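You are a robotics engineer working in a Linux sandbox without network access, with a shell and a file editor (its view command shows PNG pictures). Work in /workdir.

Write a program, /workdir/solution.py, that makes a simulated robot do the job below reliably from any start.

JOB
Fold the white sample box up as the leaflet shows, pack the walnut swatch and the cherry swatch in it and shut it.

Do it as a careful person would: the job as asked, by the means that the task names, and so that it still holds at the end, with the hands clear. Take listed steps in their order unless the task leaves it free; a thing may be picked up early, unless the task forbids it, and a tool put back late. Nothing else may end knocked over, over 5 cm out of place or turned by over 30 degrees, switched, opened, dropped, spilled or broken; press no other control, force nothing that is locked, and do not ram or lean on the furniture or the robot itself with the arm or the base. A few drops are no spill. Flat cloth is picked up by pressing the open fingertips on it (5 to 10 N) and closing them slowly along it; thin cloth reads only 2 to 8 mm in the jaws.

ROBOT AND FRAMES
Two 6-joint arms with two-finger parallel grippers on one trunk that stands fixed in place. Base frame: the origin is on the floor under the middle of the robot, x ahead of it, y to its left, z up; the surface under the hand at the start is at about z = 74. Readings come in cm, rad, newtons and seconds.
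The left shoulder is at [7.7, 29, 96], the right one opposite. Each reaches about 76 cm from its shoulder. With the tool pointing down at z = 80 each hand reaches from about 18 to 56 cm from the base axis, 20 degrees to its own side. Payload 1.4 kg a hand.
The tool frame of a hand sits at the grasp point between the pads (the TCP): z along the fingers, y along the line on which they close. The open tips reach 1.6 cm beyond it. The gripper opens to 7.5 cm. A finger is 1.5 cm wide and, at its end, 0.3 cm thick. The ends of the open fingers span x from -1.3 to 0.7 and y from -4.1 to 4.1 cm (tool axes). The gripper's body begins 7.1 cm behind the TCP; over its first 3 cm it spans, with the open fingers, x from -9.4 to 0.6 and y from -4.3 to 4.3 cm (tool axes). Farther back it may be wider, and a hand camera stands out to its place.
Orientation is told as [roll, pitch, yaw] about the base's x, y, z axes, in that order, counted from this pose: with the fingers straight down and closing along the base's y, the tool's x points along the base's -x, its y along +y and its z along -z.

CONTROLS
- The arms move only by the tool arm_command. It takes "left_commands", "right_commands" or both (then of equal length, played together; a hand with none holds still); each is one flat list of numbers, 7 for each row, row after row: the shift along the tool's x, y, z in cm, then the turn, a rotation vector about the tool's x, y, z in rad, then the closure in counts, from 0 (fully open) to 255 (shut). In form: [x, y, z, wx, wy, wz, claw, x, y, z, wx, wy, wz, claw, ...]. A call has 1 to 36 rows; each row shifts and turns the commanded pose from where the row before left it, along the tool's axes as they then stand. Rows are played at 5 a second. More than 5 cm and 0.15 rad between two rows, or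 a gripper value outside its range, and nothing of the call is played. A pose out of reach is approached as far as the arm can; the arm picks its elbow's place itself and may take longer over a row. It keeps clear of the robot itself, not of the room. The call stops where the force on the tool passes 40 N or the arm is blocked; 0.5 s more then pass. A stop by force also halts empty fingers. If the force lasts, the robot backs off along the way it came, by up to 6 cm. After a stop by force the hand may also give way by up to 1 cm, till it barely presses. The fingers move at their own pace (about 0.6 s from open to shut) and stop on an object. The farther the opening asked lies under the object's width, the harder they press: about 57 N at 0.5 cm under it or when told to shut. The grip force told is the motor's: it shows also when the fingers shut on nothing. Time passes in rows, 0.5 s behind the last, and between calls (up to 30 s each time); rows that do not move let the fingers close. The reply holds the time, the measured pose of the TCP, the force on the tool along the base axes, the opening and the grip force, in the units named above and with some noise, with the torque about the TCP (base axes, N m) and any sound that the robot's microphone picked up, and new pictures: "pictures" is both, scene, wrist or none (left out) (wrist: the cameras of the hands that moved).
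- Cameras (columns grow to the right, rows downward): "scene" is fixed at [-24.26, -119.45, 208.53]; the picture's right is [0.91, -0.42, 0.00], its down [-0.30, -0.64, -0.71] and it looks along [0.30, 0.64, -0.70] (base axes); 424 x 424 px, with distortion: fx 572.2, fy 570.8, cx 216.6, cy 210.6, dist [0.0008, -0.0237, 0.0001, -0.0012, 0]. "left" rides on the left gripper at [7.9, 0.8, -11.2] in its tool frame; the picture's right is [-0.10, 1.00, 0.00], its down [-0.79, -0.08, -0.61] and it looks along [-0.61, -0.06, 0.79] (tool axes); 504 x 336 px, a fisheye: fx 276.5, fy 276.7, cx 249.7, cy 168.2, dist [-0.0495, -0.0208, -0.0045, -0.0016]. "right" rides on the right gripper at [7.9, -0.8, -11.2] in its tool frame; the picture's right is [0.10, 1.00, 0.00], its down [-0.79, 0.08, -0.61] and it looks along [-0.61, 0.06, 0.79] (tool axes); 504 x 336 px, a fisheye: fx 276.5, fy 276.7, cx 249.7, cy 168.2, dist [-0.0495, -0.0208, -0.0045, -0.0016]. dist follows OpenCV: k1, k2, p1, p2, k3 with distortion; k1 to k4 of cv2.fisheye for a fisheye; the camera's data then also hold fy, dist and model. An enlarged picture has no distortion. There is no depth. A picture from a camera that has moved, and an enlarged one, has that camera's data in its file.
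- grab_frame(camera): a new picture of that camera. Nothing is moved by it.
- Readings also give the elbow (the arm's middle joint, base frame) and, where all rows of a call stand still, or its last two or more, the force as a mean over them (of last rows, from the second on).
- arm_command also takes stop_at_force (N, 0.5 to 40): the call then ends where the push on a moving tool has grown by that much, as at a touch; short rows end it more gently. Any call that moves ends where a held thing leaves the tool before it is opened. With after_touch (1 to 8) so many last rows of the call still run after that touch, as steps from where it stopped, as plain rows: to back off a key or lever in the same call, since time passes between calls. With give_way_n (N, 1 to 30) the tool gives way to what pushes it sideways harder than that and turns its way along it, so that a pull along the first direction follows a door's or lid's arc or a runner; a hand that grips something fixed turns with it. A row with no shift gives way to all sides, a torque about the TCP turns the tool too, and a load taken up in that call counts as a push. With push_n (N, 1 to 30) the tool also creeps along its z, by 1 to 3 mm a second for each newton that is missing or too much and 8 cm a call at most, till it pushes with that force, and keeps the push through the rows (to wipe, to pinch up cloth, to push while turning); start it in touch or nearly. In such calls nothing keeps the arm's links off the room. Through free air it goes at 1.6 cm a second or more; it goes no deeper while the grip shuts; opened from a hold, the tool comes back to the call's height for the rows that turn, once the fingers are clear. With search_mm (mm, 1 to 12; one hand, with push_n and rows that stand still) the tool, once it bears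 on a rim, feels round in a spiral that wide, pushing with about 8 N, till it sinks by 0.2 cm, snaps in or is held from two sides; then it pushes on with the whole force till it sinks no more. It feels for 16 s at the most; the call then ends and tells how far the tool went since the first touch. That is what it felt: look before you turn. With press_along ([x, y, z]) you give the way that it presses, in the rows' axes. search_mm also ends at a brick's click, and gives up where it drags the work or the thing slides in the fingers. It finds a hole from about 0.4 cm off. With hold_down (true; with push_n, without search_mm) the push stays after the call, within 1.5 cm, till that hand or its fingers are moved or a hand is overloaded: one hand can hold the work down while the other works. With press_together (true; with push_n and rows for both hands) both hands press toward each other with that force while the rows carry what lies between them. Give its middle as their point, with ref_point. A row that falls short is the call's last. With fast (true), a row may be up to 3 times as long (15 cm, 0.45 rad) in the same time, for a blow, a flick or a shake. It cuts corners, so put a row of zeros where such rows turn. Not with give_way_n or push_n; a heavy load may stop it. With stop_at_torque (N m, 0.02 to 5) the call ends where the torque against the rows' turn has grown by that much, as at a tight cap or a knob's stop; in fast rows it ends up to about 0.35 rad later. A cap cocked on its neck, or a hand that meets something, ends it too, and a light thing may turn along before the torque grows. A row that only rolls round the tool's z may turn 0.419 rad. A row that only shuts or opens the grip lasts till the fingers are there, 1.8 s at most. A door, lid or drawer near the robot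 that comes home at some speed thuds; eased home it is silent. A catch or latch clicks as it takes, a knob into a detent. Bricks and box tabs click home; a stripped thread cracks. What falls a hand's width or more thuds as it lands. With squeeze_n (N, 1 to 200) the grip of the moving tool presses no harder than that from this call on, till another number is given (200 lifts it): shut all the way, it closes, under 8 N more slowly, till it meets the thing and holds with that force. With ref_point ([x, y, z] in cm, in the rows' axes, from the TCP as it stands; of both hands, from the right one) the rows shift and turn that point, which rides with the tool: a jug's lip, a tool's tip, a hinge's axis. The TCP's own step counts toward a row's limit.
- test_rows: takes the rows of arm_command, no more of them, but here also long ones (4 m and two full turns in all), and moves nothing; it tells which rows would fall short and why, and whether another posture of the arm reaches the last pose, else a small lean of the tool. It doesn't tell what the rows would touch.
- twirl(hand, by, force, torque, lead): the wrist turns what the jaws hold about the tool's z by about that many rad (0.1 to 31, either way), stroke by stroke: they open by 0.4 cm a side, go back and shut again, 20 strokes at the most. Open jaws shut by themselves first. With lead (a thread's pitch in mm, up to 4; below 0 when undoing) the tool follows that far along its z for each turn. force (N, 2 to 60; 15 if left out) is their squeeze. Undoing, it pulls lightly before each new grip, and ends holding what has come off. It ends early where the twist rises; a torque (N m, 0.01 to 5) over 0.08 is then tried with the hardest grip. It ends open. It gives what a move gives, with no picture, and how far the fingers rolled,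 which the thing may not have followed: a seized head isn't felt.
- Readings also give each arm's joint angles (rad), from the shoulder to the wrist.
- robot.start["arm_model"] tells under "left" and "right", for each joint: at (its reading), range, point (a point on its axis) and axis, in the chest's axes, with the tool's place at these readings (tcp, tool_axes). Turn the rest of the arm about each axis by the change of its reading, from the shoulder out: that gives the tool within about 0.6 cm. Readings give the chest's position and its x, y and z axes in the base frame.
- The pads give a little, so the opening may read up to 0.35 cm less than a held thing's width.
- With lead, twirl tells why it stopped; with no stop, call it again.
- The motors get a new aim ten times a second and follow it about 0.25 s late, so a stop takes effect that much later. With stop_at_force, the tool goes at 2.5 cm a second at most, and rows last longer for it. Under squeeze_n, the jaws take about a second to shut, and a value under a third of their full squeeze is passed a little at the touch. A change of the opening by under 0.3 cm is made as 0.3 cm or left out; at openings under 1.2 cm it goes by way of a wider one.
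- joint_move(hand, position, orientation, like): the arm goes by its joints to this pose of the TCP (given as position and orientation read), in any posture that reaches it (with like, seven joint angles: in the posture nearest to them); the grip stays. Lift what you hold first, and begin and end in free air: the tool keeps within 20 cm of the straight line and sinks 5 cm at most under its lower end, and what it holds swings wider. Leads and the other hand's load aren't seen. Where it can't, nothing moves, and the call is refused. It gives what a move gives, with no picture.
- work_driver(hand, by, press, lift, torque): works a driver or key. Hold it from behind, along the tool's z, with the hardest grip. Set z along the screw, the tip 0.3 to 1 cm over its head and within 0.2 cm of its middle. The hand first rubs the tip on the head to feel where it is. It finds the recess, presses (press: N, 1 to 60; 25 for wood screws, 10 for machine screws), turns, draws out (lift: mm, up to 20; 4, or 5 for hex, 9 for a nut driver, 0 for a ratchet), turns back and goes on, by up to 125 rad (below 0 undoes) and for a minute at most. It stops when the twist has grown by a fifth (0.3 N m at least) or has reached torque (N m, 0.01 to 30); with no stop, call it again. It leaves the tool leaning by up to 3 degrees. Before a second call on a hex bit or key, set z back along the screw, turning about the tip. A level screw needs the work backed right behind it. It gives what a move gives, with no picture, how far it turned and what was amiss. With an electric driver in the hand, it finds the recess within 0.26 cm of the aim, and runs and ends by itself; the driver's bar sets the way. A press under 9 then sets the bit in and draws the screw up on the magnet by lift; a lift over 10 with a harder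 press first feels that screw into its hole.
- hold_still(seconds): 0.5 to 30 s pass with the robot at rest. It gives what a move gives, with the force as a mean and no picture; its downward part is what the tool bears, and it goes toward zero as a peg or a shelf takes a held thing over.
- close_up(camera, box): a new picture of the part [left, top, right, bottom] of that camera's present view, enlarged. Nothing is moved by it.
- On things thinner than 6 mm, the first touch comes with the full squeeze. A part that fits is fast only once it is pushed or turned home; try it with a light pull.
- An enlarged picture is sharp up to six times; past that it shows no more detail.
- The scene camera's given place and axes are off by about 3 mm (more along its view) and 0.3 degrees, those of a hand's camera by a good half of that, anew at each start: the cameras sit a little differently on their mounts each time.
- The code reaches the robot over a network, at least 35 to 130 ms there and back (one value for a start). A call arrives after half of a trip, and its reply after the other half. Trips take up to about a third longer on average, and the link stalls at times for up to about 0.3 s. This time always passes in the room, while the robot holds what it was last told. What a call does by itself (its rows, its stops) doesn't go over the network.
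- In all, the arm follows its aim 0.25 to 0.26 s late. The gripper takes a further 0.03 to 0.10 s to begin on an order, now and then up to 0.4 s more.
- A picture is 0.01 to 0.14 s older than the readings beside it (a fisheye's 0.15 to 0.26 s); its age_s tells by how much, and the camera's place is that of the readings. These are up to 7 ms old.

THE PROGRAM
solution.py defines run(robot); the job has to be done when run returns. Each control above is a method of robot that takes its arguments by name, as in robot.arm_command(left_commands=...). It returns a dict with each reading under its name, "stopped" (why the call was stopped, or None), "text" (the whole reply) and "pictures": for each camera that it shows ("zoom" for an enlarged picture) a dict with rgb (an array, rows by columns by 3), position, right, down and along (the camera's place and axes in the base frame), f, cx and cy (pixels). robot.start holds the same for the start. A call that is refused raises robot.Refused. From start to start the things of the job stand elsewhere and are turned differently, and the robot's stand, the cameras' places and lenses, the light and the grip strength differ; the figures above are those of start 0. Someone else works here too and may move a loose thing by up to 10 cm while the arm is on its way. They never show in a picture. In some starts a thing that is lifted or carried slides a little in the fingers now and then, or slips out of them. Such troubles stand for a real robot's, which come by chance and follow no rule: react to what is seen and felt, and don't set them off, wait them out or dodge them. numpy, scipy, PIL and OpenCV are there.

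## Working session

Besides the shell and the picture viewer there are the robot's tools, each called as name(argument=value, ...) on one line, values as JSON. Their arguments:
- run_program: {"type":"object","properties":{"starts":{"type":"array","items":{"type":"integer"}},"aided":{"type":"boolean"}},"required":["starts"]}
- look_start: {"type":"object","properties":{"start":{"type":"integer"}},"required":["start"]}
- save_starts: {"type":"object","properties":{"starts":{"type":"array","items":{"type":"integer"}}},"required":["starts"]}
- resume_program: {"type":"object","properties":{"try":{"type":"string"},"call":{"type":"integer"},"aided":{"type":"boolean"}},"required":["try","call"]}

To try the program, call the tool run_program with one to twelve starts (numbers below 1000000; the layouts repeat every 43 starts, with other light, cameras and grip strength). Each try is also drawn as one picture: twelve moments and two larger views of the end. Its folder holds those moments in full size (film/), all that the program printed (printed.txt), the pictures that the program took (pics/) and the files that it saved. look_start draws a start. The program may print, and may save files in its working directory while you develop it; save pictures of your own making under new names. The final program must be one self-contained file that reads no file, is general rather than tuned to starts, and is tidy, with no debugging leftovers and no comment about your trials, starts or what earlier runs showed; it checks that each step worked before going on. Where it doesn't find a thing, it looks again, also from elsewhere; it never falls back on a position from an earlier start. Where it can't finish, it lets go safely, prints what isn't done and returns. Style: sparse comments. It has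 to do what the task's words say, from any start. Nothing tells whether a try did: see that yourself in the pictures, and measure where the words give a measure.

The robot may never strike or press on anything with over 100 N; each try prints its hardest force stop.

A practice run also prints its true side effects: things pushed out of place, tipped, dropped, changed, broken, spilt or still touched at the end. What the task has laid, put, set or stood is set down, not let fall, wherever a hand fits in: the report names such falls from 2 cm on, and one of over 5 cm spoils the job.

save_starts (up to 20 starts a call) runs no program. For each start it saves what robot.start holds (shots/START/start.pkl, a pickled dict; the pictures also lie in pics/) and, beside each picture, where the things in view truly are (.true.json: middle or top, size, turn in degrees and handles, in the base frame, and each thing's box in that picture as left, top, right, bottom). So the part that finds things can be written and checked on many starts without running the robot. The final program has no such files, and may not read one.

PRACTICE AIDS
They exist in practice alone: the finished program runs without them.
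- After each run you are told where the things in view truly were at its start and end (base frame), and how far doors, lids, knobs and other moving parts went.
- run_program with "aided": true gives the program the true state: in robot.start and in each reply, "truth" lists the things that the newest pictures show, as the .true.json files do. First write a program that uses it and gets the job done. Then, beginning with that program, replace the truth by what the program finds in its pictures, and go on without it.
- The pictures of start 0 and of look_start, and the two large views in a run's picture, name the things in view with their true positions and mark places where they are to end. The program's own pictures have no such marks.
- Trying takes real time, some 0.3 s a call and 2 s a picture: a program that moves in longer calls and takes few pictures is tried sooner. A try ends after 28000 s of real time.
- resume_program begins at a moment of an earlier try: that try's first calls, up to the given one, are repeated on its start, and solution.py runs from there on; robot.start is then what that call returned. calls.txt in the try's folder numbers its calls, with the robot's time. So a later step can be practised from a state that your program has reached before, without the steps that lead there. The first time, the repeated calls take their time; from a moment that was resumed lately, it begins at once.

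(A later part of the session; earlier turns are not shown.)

```bash
cd /workdir && cat src/30_see.py src/35_find.py
```

```text
# Pictures

class View:
    """An undistorted picture with its camera; what the robot itself hides is blanked out."""

    def __init__(self, picture, balls):
        self.rgb, self.f = picture['rgb'], picture['f']
        self.centre = np.array([picture['cx'], picture['cy']])
        self.eye = np.array(picture['position'], float)
        self.M = np.array([picture['right'], picture['down'], picture['along']], float).T
        soft = cv2.GaussianBlur(self.rgb, (0, 0), 1.5).astype(np.float32)
        top, low = soft.max(2), soft.min(2)
        dark = ((top < 0.45 * np.percentile(top, 90)) & (top - low < 0.25 * top + 6)).astype(np.uint8)
        square = np.ones((7, 7), np.uint8)
        dark = cv2.morphologyEx(dark, cv2.MORPH_OPEN, square)
        self.rays = unit(np.dstack([*(np.indices(top.shape)[::-1] - self.centre[:, None, None]), np.full(top.shape, self.f)]))
        for *middle, radius in balls:
            local = (middle - self.eye) @ self.M
            dark |= self.rays @ local > np.sqrt(max(local @ local - radius ** 2, 0))
        parts = cv2.connectedComponents(np.pad(cv2.dilate(dark, square), 1, constant_values=1))[1]
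        self.log = cv2.GaussianBlur(np.log(self.rgb.astype(np.float32) + 8), (0, 0), 0.7)
        lines = cv2.morphologyEx(self.log[..., 1], cv2.MORPH_BLACKHAT, np.ones((5, 5)))
        self.log[parts[1:-1, 1:-1] == parts[0, 0]] = np.nan
        self.tone = self.log[..., 2] - self.log[..., 0] - 0.6 * lines  # high on card, low on wood and on cut edges

    def blank_out(self, middle, half, R):
        corners, depth = self.project(middle + (np.array(list(product((-1, 1), repeat=3))) * (half + 0.4)) @ R.T)
        if depth.min() > 2:
            cv2.fillConvexPoly(self.log, cv2.convexHull(corners.astype(np.int32)), [np.nan] * 3)

    def colours(self, points):
        """Log colours at an array of points of two dimensions."""
        return sample(self.log, np.clip(self.project(points)[0], -9, 9999))

    def project(self, points):
        local = (points - self.eye) @ self.M
        return self.f * local[..., :2] / np.maximum(local[..., 2:], 1e-3) + self.centre, local[..., 2]

    def slope(self, points, normals):
        """How far each point's image moves along its normal, per cm that the point moves."""
        local = (points - self.eye) @ self.M
        depth = np.maximum(local[:, 2:], 1e-3)
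        return np.column_stack([normals, -np.sum(normals * local[:, :2] / depth, 1)]) @ self.M.T * self.f / depth

    def borders(self, shape):
        """Border samples that show in the picture: index, point, pixel and the normal towards the brown side."""
        idx, face, brown = shape.seen(self.eye, 0.7 / self.f)
        P, out, up = shape.edge(idx, face)
        uv, depth = self.project(P)
        normal = unit(self.project(P + 0.05 * cross(up, out))[0] - uv)[:, ::-1] * [1, -1]
        normal *= np.sign(dot(normal, self.project(P + 0.05 * brown)[0] - uv))[:, None]
        ok = (depth > 4) & (uv > 3).all(1) & (uv < np.array(self.rgb.shape[1::-1]) - 3).all(1)
        return idx[ok], P[ok], uv[ok], normal[ok]

    def edges(self, uv, normal, reach):
        """Offset and strength of the likeliest fall from light to dark along each normal."""
        steps = np.arange(-np.ceil(reach.max()) - 1.5, np.ceil(reach.max()) + 1.6, 0.5)
        line = sample(self.tone, uv[:, None] + steps[None, :, None] * normal[:, None])
        fall = np.nan_to_num(line[:, :-4] - line[:, 4:])
        before, here, after, steps = fall[:, :-2], fall[:, 1:-1], fall[:, 2:], steps[3:-3]
        peak = (here >= before) & (here > after) & (before > 0) & (after > 0) & (np.abs(steps) <= reach[:, None])
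        score = np.where(peak, np.minimum(here, 0.2) * np.exp(-0.5 * (steps / reach[:, None]) ** 2), 0)
        best = np.arange(len(uv)), score.argmax(1)
        bend = np.minimum(before[best] - 2 * here[best] + after[best], -1e-6)
        return steps[best[1]] + 0.25 * (before[best] - after[best]) / bend, score[best] / 0.2


def sample(image, uv):
    return cv2.remap(image, np.asarray(uv, np.float32), None, cv2.INTER_LINEAR, borderValue=[np.nan] * 4)


class Tracker:
    """Kalman filter over the box's place, its creases, and each arm's joint offsets and camera mount."""
    SHIFT, TURN, FOLD = slice(0, 3), slice(3, 6), slice(6, 6 + len(NAMES))

    def __init__(self, table):
        self.x = np.zeros(self.FOLD.stop + 36)
        self.x[2] = table
        arm = np.r_[rad([1, 1, 1, 1.5, 1.5, 2]), np.zeros(6), [0.15] * 3, rad([0.2] * 3)]
        self.C = np.diag(np.r_[2, 2, 0.2, 0, 0, 0.1, np.zeros(len(NAMES)), arm, arm] ** 2)

    def own(self, arm):
        """The states of an arm: joint offsets, their part that holds for one picture only, and the camera mount."""
        return self.FOLD.stop + 18 * HANDS.index(arm.hand) + np.arange(18)

    def doubt(self, index, sigma, value=None):
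        """Forget what is known of these states."""
        self.C[index, :], self.C[:, index] = 0, 0
        where = np.arange(len(self.x))[index]
        self.C[where, where] = np.square(sigma)
        if value is not None:
            self.x[index] = value

    @property
    def pose(self):
        return np.array([*self.x[:2], deg(self.x[5])])

    def put(self, pose, shift, degrees):
        self.doubt([0, 1, 5], [shift, shift, rad(degrees)], [*pose[:2], rad(pose[2])])

    def may_have_moved(self, shift, degrees):
        raised = self.FOLD.start + np.flatnonzero(np.abs(self.x[self.FOLD]) > 0.1)
        self.C[[0, 1, 5], [0, 1, 5]] += np.square([shift, shift, rad(degrees)])
        self.C[raised, raised] += rad(1) ** 2

    def expect(self, folds, sigma):
        for name, degrees in folds.items():
            self.doubt(self.FOLD.start + NAMES.index(name), rad(sigma), rad(degrees))

    def angle(self, name):
        return deg(self.x[self.FOLD][NAMES.index(name)])

    def spread(self, name):
        return deg(np.sqrt(abs(np.diag(self.C)[self.FOLD][NAMES.index(name)])))

    def shape(self, x=None):
        x = self.x.copy() if x is None else x
        return Shape(rv(x[3:6] * [1, 1, 0]) @ rv(x[5] * Z), x[:3], x[self.FOLD])

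    def place(self, view, x):
        """Put the view's camera where the state says it is; returns the twists that would move it."""
        own = x[self.own(view.arm)]
        p, R, points, axes = view.arm.fk(view.q + own[:6] + own[6:12])
        view.eye, view.M = p + R @ (view.mount[0] + own[12:15]), R @ rv(own[15:]) @ view.mount[1]
        joints = np.column_stack([axes, cross(points, axes)])
        return np.vstack([joints, joints, np.column_stack([np.zeros((3, 3)), R.T]),
                          np.column_stack([R.T, cross(view.eye, R.T)])])

    def jacobian(self, view, x, shape, idx, P, normal):
        twists = np.zeros((len(x), 6))
        twists[self.own(view.arm)] = -self.place(view, x)
        twists[self.SHIFT, 3:] = np.eye(3)
        twists[self.TURN] = np.column_stack([np.eye(3), cross(x[:3], np.eye(3))])
        hinges = np.einsum('nij,nj->ni', shape.R, HINGE)
        twists[self.FOLD] = np.column_stack([hinges, cross(np.einsum('nij,nj->ni', shape.R, CREASE) + shape.t, hinges)])
        slope = view.slope(P, normal)
        J = np.column_stack([cross(P, slope), slope]) @ twists.T
        J[:, self.FOLD] *= CARRIED[:, EDGE_PANEL[idx]].T
        return J, norm(slope, axis=1)

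    def fitted(self, view, folds={}, pose=None):
        """A copy that has started from a guess and matched the blank's borders to a hand's picture.

        Its found and missed count the border samples in sight that the picture does and does not bear out.
        """
        new = deepcopy(self)
        new.doubt(self.own(view.arm)[6:12], rad(0.25), 0)
        new.expect(folds, 6)
        if pose is not None:
            new.put(pose, 0.7, 2)
        new.found = new.missed = 0
        x, C = new.x.copy(), new.C
        for share in (1, 0.7, 0.45, 0.25, 0.12, 0.05, 0, 0):
            shape = self.shape(x)
            self.place(view, x)
            idx, P, uv, normal = view.borders(shape)
            if len(idx) < 10:
                return new
            J, scale = self.jacobian(view, x, shape, idx, P, normal)
            noise = np.hypot(0.4, 0.05 * scale)
            wide = np.sqrt(np.sum(J @ (share ** 2 * new.C + C * (share < 0.3)) * J, 1))
            reach = np.minimum(2.5 * wide + 4 * noise, 45)
            offset, strength = view.edges(uv, normal, reach)
            rest, spread = offset, np.maximum(reach / 4, noise)
            for _ in range(4):
                weight = (strength > 0.25) / (8 * spread ** 2 + 8 * rest ** 2)
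                A = J.T @ (weight[:, None] * J)
                C = new.C @ np.linalg.inv(np.eye(len(x)) + A @ new.C)
                step = new.x - x + C @ (J.T @ (weight * offset) + A @ (x - new.x))
                rest = offset - J @ step
            x = x + step
        new.x, new.C = x, (C + C.T) / 2
        shown = np.isfinite(sample(view.tone, uv[None])[0])
        new.matched = idx[shown], ((strength > 0.25) & (np.abs(rest) < 2.5 * noise))[shown]
        new.found, new.missed = new.matched[1].sum(), (~new.matched[1]).sum()
        return new


# Finding things

SWATCH = np.array([11, 4.8, 1.7])
LEAFLET = np.array([42, 29.7, 63.3])  # width, height and slope in degrees


def paler(inner, outer):
    step = inner - outer
    return np.minimum(step[..., 2] + 0.15, step[..., 2] - step[..., 0])


def redder_than(wood):
    red = np.array([2, -2, 0], np.float32)
    return lambda inner, outer: np.maximum(inner @ red - np.maximum(outer @ red, wood @ red), -0.03)


def search(views, rim, contrast, pose, reach, swing, finest=0.2, allowed=lambda places: True):
    """The pose (x, y, yaw) near a given one at which a thing's rim stands out best, and how much it does.

    rim(view, pose) gives points of the rim and their outward directions, about the thing's upright axis.
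    """
    step, merit = np.clip(reach / 8, finest, 1.0), 0
    while step >= finest:
        ticks = step * np.arange(-np.ceil(reach / step), np.ceil(reach / step) + 1)
        grid = np.stack(np.meshgrid(pose[0] + ticks, pose[1] + ticks, [0]), -1).reshape(-1, 1, 3)
        rims = [(view, *(a[::1 + int(len(a) * step / 60)] for a in rim(view, pose))) for view in views]
        notch = deg(step / max(norm(points[:, :2], axis=1).max(initial=1) for _, points, _ in rims)) * 1.4
        yaws = pose[2] + notch * np.arange(-np.ceil(swing / notch), np.ceil(swing / notch) + 1)
        total, count = np.zeros((2, len(yaws), len(grid)))
        for (i, yaw), (view, points, out) in product(enumerate(yaws), rims):
            if len(points):
                inner, outer = (view.colours(grid + (points + off * out) @ turn(Z, yaw).T)
                                for off in (-0.2 - 0.5 * step, 0.2 + step))
                value = np.clip(contrast(inner, outer) / 0.15, -1, 1)
                total[i] += np.nansum(value, 1)
                count[i] += np.where(np.isnan(value), 0.5, 1).sum(1)
        score = np.where(allowed(grid[:, 0]), total / (count + 1), -1)
        i, j = np.unravel_index(score.argmax(), score.shape)
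        pose, merit = np.array([*grid[j, 0, :2], yaws[i]]), score[i, j]
        reach, swing, step = 1.5 * step, 1.5 * notch, step / 2.4
    return pose, merit


def oblong(length, width):
    rows = [(start + f * size * way, out) for start, way, size, out in
            zip(*borders(mirrored([(length / 2, -width / 2), (length / 2, width / 2)])))
            for f in (np.arange(int(size)) + 0.5) / int(size)]
    return np.pad(np.array(rows), ((0, 0), (0, 0), (0, 1))).swapaxes(0, 1)


def swatch_rim(floor, rough=False):
    """A block shows its lower border towards the eye and its upper border away from it."""
    points, out = oblong(*SWATCH[:2])

    def rim(view, pose):
        eye = (view.eye - [*pose[:2], 0]) @ turn(Z, pose[2])
        return points + np.outer(floor + SWATCH[2] * np.where(rough, 0.5, dot(eye - points, out) < 0), Z), out
    return rim


def box_rim(shape):
    def rim(view, pose):
        R = turn(Z, pose[2])
        upright = Shape(np.eye(3), shape.t[0] * Z, shape.angles)
        idx, face, _ = upright.seen((view.eye - [*pose[:2], 0]) @ R, 0.02)
        return upright.edge(idx, face)[:2]
    return rim


def leaflet_rim(table):
    """The lower part of the leaflet, about the middle of its foot; it leans back along x."""
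    points, out = oblong(*LEAFLET[1::-1])
    points = points + LEAFLET[1] / 2 * U
    low, R = points[:, 0] < 8, turn(V, -LEAFLET[2])
    return lambda view, pose: (points[low] @ R.T + table * Z, out[low] @ R.T)


def leaflet_block(pose, table, width=LEAFLET[0]):
    R = turn(Z, pose[2]) @ turn(V, -LEAFLET[2])
    return np.array([*pose[:2], table]) + R @ [LEAFLET[1] / 2, 0, -3], np.array([LEAFLET[1] / 2, width / 2, 3]), R


def table_outline(views, shape):
    """The convex hull of what has the colour of the table around the blank."""
    grid = np.stack(np.meshgrid(np.arange(5., 90), np.arange(-75., 76), [shape.t[0, 2]]), -1)[:, :, 0]
    points, out, _ = shape.edge(np.flatnonzero(~EDGE_JOINED), 0)
    votes = np.zeros(grid.shape[:2])
    for view in views:
        beside = view.colours((points + 1.5 * out)[None])[0]
        beside = beside[np.isfinite(beside[:, 0])]
        if len(beside) > 40:
            wood = np.median(beside, 0)
            red, green, blue = np.moveaxis(view.colours(grid) - wood, -1, 0)
            alike = (np.abs(red - blue) < 0.4 * (wood[0] - wood[2])) & (np.abs(red - green) < 0.1) & (green > -0.7)
            votes += np.where(np.isnan(red), 0, alike - 0.6) / norm(grid - view.eye, axis=2) ** 3
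    wood = votes > 0
    wood |= shape.gap(with_radii(grid[:, :, None], 0)) < 2
    _, parts = cv2.connectedComponents(cv2.morphologyEx(wood.astype(np.uint8), cv2.MORPH_OPEN, np.ones((7, 7))))
    middle = parts[np.unravel_index(norm(grid - shape.t[0], axis=2).argmin(), wood.shape)]
    return borders(cv2.convexHull(grid[parts == middle][:, :2].astype(np.float32))[:, 0])


def likeliest(misfit, guesses, limits, random):
    """The angles that best explain the pictures, and by how much they beat any that are clearly different."""
    tried = {}

    def cost(angles):
        if (key := tuple(np.clip(angles, *limits).round(1))) not in tried:
            off = np.minimum(np.abs(guesses - key) / 30, 1).sum(1) * 0.3 + 0.1 * (np.arange(len(guesses)) > 0)
            tried[key] = misfit(key) + off.min()
        return tried[key]

    def leaders(count, apart):
        found = []
        for key in sorted(tried, key=tried.get):
            if len(found) < count and all(np.abs(np.subtract(key, other)).max() > apart for other in found):
                found.append(key)
        return np.array(found)

    n = len(limits[0])
    for angles in [*guesses, *random.uniform(*limits, (40 * n * n, n))]:
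        cost(angles)
    ways = [*np.eye(n), *np.diff(np.eye(n), axis=0)]
    for count, step, steps in ((6, 6, 3), (4, 4, 3), (1, 3, 40), (3, 1.5, 2)):
        for angles in leaders(count, 12):
            for way in ways + ways[:n]:
                angles = min((angles + k * step * way for k in range(-steps, steps + 1)), key=cost).clip(*limits)
    best, second = leaders(2, 20)
    return best, cost(second) - cost(best)
```

```bash
cd /workdir && cat src/40_cell.py src/50_plan.py
```

```text
# Moving and looking

PLATFORM = np.array([3.65, 0, 82.15]), np.array([13.65, 45, 4.35])
TABLE = 74.0
WIDE, NARROW = [20, 0, 484, 335], [90, 0, 410, 20]  # parts of a hand camera's picture


class Cell:
    """The robot with what it knows of the table."""

    def __init__(self, robot):
        self.robot, self.reply = robot, robot.start
        self.arms = {hand: Arm(robot.start, hand) for hand in HANDS}
        self.box = Tracker(TABLE)
        self.things, self.swatches, self.top, self.view = {}, [], None, None
        self.clicks = 0
        self.random = np.random.default_rng(0)

    @property
    def table(self):
        return self.box.x[2]

    def inland(self, points):
        """How far points lie within the table's edges; under the robot these cannot be seen."""
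        start, _, _, out = self.top
        return (dot(start, out) - np.maximum(points[..., :2], [20, -np.inf]) @ out.T).min(-1)

    def other(self, arm):
        return self.arms['right' if arm.hand == 'left' else 'left']

    def take(self, reply):
        self.reply = reply
        self.clicks += sum(line.count('click') for line in reply['text'].splitlines() if line.startswith('heard'))
        for arm in self.arms.values():
            arm.read(reply)

    def rows(self, arm, path, pace):
        """Rows, with the aim after each, for a path of (joint angles, opening or None)."""
        rows, aim, (p, R), claw = [], arm.aim, arm.aim_pose, arm.claw
        for goal, width in path:
            goal, start, first = goal - arm.offset, aim, claw
            last = claw if width is None else 255 * np.clip(1 - width / OPEN, 0, 1)
            ends = [arm.fk(start + f * (goal - start))[:2] for f in np.linspace(0, 1, 5)]
            length = max(max(norm(b[0] - a[0]) / pace, norm(rvec(a[1].T @ b[1])) / min(0.13, pace / 20))
                         for a, b in zip(ends, ends[1:]))
            n = max(1, int(np.ceil(4 * length)))
            for f in np.arange(1, n + 1) / n:
                aim, claw = start + f * (goal - start), first + f * (last - first)
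                to, To = arm.fk(aim)[:2]
                rows.append(([*R.T @ (to - p), *rvec(R.T @ To), round(claw)], aim, (to, To)))
                p, R = to, To
        return rows

    def play(self, paths, pace=4.0, wait=0, **options):
        """Move the arms along their paths together; False if the robot stopped on the way."""
        rows = {arm: self.rows(arm, path, pace) for arm, path in paths.items()}
        n = max(map(len, rows.values())) + wait
        for r in rows.values():
            r += [([0] * 6 + r[-1][0][6:], *r[-1][1:])] * (n - len(r))
        for i in range(0, n, 36):
            commands = {a.hand + '_commands': [float(x) for row in r[i:i + 36] for x in row[0]] for a, r in rows.items()}
            self.take(self.robot.arm_command(**commands, **options))
            short = 'out of reach' in self.reply['text']
            slipped = re.search(r'row (\d+).*left the tool', self.reply['text'])
            for arm, r in rows.items():
                row, arm.aim, arm.aim_pose = r[i:i + 36][-1]
                arm.claw = row[6]
                if self.reply['stopped'] or short:
                    arm.aim, arm.aim_pose, arm.adrift = arm.reading, read_pose(self.reply, arm.hand), True
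            if slipped and not any(len(arm.load) for arm in rows):
                rest = {arm: [(aim + arm.offset, OPEN * (1 - row[6] / 255)) for row, aim, _ in r[i + int(slipped[1]) - 1:]]
                        for arm, r in rows.items()}
                return self.play(rest, pace, **options)
            if self.reply['stopped'] or short:
                return False
        return True

    def resume(self, arm):
        """After a stop the commanded pose is not known exactly; a joint move in free air sets it anew."""
        p, R = arm.aim_pose
        angles = Rotation.from_matrix(R @ down()).as_euler('xyz')
        with suppress(self.robot.Refused):
            self.take(self.robot.joint_move(hand=arm.hand, position=p.tolist(), orientation=angles.tolist(),
                                            like=list(self.reply[arm.hand + '_joint angles'])))
            arm.adrift = False

    def grip(self, arm, width, wait=2, **options):
        return self.play({arm: [(arm.aim + arm.offset, width)]}, wait=wait, **options)

    def room(self, arm, q, width=None, other=None):
        """Clearance of an arm from the robot itself and from the things that stay where they are."""
        balls = arm.balls(q, width)
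        gaps = [block_gap(balls, *block) for block in (PLATFORM, *self.things.values())]
        return np.min(gaps + ([] if other is None else [ball_gap(balls, other)]), 0) - 0.5

    def other_balls(self, arm):
        other = self.other(arm)
        return np.vstack([other.balls(other.q), other.balls(other.aim + other.offset)])

    def route(self, arm, goal, width, caution):
        """A path in joint space whose clearance grows away from its ends by caution cm a rad, or None."""
        shape, other, start = self.box.shape(), self.other_balls(arm), arm.aim + arm.offset

        def gap(q):
            balls = np.vstack([arm.balls(q, w) for w in {round(arm.width), round(width)}])
            return min(self.room(arm, q, max(width, arm.width), other) + 1, shape.gap(balls),
                       (balls[:, 2] - balls[:, 3]).min() - self.table)

        ends = [(q, gap(q) - 0.2, min(arm.margin(q) - 0.001, 0.05)) for q in (start, goal)]

        def slack(q):
            if arm.margin(q) < min(m for _, _, m in ends):
                return -1
            return gap(q) - min(2.0, *(g + caution * norm(q - end) for end, g, _ in ends))

        def free(a, b):
            length, gone = norm((b - a) * [55, 55, 45, 28, 24, 12]) + 1e-6, 0
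            while gone < length:
                s = slack(a + (b - a) * gone / length)
                if s < 0:
                    return False
                gone += max(0.7, s + 0.7)
            return slack(b) >= 0

        def raised(q, height):
            p, R = arm.fk(q)[:2]
            return arm.ik(p + height * Z, R)

        if free(start, goal):
            return [goal]
        trees = [[(start, None)], [(goal, None)]]
        seeds = [(k, raised(q, h)) for h in (4, 8, 14) for k, q in enumerate((start, goal))]
        for i in range(250):
            k, q = seeds[i] if i < len(seeds) else (i % 2, None)
            if q is None:
                q = start + self.random.random() * (goal - start) + self.random.normal(0, 0.15 + i / 600, 6)
            near = min(trees[k], key=lambda n: norm(n[0] - q))
            if not free(near[0], q):
                continue
            trees[k].append((q, near))
            across = min(trees[1 - k], key=lambda n: norm(n[0] - q))
            if free(q, across[0]):
                halves = [[], []]
                for half, node in ((halves[k], trees[k][-1]), (halves[1 - k], across)):
                    while node:
                        half.append(node[0])
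                        node = node[1]
                path, short = halves[0][::-1] + halves[1], []
                while len(path) > 1:
                    j = next(j for j in range(len(path) - 1, 0, -1) if j == 1 or free(path[0], path[j]))
                    path = path[j:]
                    short.append(path[0])
                return short
        return None

    def travel(self, arm, goal, width=None, wait=1):
        for caution in (4, 1.5, 0):
            if path := self.route(arm, goal, arm.width if width is None else width, caution):
                break
        else:
            raise Trouble(f'no free way for the {arm.hand} arm')
        if not self.play({arm: [(q, width) for q in path]}, wait=wait):
            raise Trouble(f'the {arm.hand} arm was stopped on its way')
        if arm.adrift:
            self.resume(arm)

    def settle(self, arm, q, within=0.2):
        """Work off what joint friction leaves of a move in free air."""
        goal = arm.fk(q)
        for _ in range(4):
            if norm(arm.where() - goal[0] - goal[1] @ TIP) < within:
                return
            self.play({arm: [(arm.aim + arm.offset + q - arm.q, None)]}, wait=1)

    def snap(self, arm, box=WIDE):
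        other = self.other(arm)
        picture = self.robot.close_up(camera=arm.hand, box=box)['pictures']['zoom']
        view = View(picture, other.balls(other.q)[len(HAND):])
        p, R = read_pose(self.reply, arm.hand)
        view.arm, view.q, view.mount = arm, arm.q - arm.offset, (R.T @ (view.eye - p), R.T @ view.M)
        self.box.place(view, self.box.x)
        return view

    def adopt(self, box):
        self.box = box
        for arm in self.arms.values():
            own = box.x[box.own(arm)]
            arm.offset = own[:6] + own[6:12]


# Planning

BARE, FAIR, GOOD, AMPLE = 0.1, 0.45, 0.9, 1.5  # merits of a plan, about its least clearance
OUTLINE = [0, 12, 24, 27, 32, 35, 36, 38, 41, 42, 44, 49]
RIM = np.flatnonzero(~EDGE_JOINED)[::3]
FEET = [('base', u, v) for u in (-8, 8) for v in (-7, 7)] + [('lid', u, v) for u in (-6, 6) for v in (15, 25)]


def card_room(steps, shapes, touched):
    """Clearance of the hand from the table and from the raised panels; its fingers may meet the touched ones."""
    balls = hand_at(steps.tcp, steps.R, steps.width)
    room = (balls[..., 2] - balls[..., 3] - shapes[0].t[0, 2])[..., HAND[:, 2] < -2].min((1, 2)) * 2
    for k, shape in shapes.items():
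        here, flat = balls[:, k % balls.shape[1]], shape.flat()
        room = np.minimum(room, np.minimum(shape.gap(here[:, ~FINGERS], flat),
                                           shape.gap(here[:, FINGERS], flat + list(touched)) + 0.5))
    return room


def apart(worker, helpers, firm):
    """Gap between a working arm and each helping one; a rough pass leaves the likeliest for a fine one."""
    rough = ball_gap(helpers[0][:, OUTLINE], worker[0, 1::3][:, OUTLINE].reshape(-1, 4))
    near, gaps = np.argsort(-np.minimum(rough - 1.5, firm) - 0.01 * rough)[:20], np.full(len(rough), -1.0)
    gaps[near] = np.min([ball_gap(b[near], a[::-2].reshape(-1, 4)) for a, b in zip(worker, helpers)], 0) - 0.8
    return gaps


class Task:
    """The ways of doing one stroke. stroke(shape, *option) gives its steps and the creases' angles at each.

    The other hand does the helper's task meanwhile, and comes nearest at that task's step numbered nearest.
    """

    def __init__(self, shape, stroke, options, touched=(), liking=lambda *option: 0, helper=None, nearest=0):
        self.stroke, self.options, self.helper, self.nearest = stroke, list(options), helper, nearest
        strokes = [stroke(shape, *option) for option in self.options]
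        shapes = {k: shape.folded(folds) for k, (_, folds) in enumerate(strokes[0]) if folds is not None}
        self.steps = Step(*(np.array([[step[i] for step, _ in s] for s in strokes], float) for i in range(6)))
        self.room = card_room(self.steps, shapes, touched)
        self.liking = np.array([liking(*option) for option in self.options], float)
        if helper:
            room = card_room(Step(*(a[:, :1] for a in helper.steps)), shapes, ())
            helper.room = np.minimum(helper.room, room)

    def way(self, shape, option):
        return [step for step, _ in self.stroke(shape, *option)]


Plan = namedtuple('Plan', 'merit arm option help')


class Planner(Cell):

    def rate(self, arm, task, R=np.eye(3), t=ZERO):
        """The ways that this arm can take, their merits, and its balls as they stand and as they are commanded."""
        good = np.flatnonzero(task.room > 0)
        steps = Step(*(a[good] for a in task.steps)).moved(R, t)
        q, aim = arm.solve(steps)
        merit = np.minimum(task.room[good], 10 * np.minimum(arm.margin(q), arm.margin(aim)).min(1) - 0.3)
        good, q, aim, width, merit = (a[merit > 0] for a in (good, q, aim, steps.width, merit))
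        (p, R), (to, To) = arm.fk(q)[:2], arm.fk(aim)[:2]
        twist = np.arccos(np.minimum((np.sum(R * To, (2, 3)) - 1) / 2, 1))
        strain = np.maximum(norm(to - p, axis=2) / 11.5, twist / 0.35)
        balls = np.stack([arm.balls(q, width), arm.balls(aim, width)])
        room = [8 * (1 - strain), block_gap(balls, *PLATFORM).min(0) - 0.5]
        room += [block_gap(balls[0], *block) - 0.3 for block in self.things.values()]
        return good, np.minimum(np.min(room, (0, 2), initial=AMPLE), merit), balls

    def plan(self, task, R=np.eye(3), t=ZERO, least=0, enough=np.inf):
        """The best way to do a task, were the box first moved by (R, t)."""
        best, score, helper = Plan(-1, None, None, None), -np.inf, task.helper
        for arm in self.arms.values():
            good, merit, balls = self.rate(arm, task, R, t)
            if helper and merit.max(initial=0) > least:
                ways, firm, bodies = self.rate(self.other(arm), helper, R, t)
                if not len(ways):
                    continue
            for i in np.argsort(-worth(merit, task.liking[good]))[:16]:
                value, liking, option = merit[i], task.liking[good[i]], None
                if value > least and worth(value, liking) > score and helper:
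                    both = np.minimum(firm, apart(balls[:, i], bodies[:, :, helper.nearest], firm))
                    j = np.argmax(worth(both, helper.liking[ways]))
                    value, option = min(value, both[j]), helper.options[ways[j]]
                if value > least and worth(value, liking) > score:
                    best, score = Plan(value, arm, task.options[good[i]], option), worth(value, liking)
                if best.merit > enough:
                    return best
        return best

    def stands(self, shape, R, t):
        """Room that the box would have on the table, were it moved by (R, t)."""
        feet = np.array([shape.at(*foot) for foot in FEET if foot[0] in shape.flat()]) @ R.T + t
        rim = with_radii(shape.edge(RIM, 0 * RIM)[0] @ R.T + t, 0)
        return min(self.inland(feet).min(), *(block_gap(rim, *block) for block in (PLATFORM, *self.things.values())))

    def ease(self, tasks, least, R=np.eye(3), t=ZERO, enough=GOOD):
        """The merit of the hardest of these tasks, or 0 if it is below least."""
        for task in tasks:
            enough = min(enough, self.plan(task, R, t, least, enough).merit)
            if enough < least:
                return 0
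        return enough

    def best_move(self, lines):
        """A small shift and turn of the box that brings the first line of tasks well within reach, and more if it can."""
        shape, (*_, yaw), best, score = self.box.shape(), self.box.pose, None, -np.inf
        centre, least = shape.t[0], min(self.stands(shape, np.eye(3), ZERO) - 0.3, 0.8)
        bonus = 0.5 * (len(lines) > 1)
        turns = (np.arange(-45, 76, 15) - yaw + 180) % 360 - 180 if 'lid' in shape.flat() else [0]
        moves = [(np.array([x, y, centre[2]]) - centre, angle)
                 for x, y, angle in product(np.arange(25, 50, 2.), np.arange(-22, 23, 4.), turns)]
        for cost, way, angle in sorted(((norm(w) / 25 + abs(a) / 50, w, a) for w, a in moves), key=lambda m: m[0]):
            if bonus - cost < score:
                break
            if all(self.stands(shape, *motion(centre, f * way, f * angle)) > room
                   for f, room in ((1, 1.5), (0.75, least), (0.5, least), (0.25, least))):
                R, t = motion(centre, way, angle)
                if merit := self.ease(lines[0], max(BARE, GOOD + (score + cost - bonus) / 2.5), R, t):
                    value = 2.5 * (merit - GOOD) - cost + 0.5 * any(self.ease(line, 0.7, R, t, 0.7) for line in lines[1:])
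                    if value > score:
                        best, score = (way, angle), value
        if best is None:
            raise Trouble('there is no place for the box where both hands reach it')
        return best


def worth(merit, liking):
    return merit + liking + 3 * np.minimum(merit - 0.6, 0)


def motion(centre, way, angle):
    R = turn(Z, angle)
    return R, centre + way - R @ centre
```

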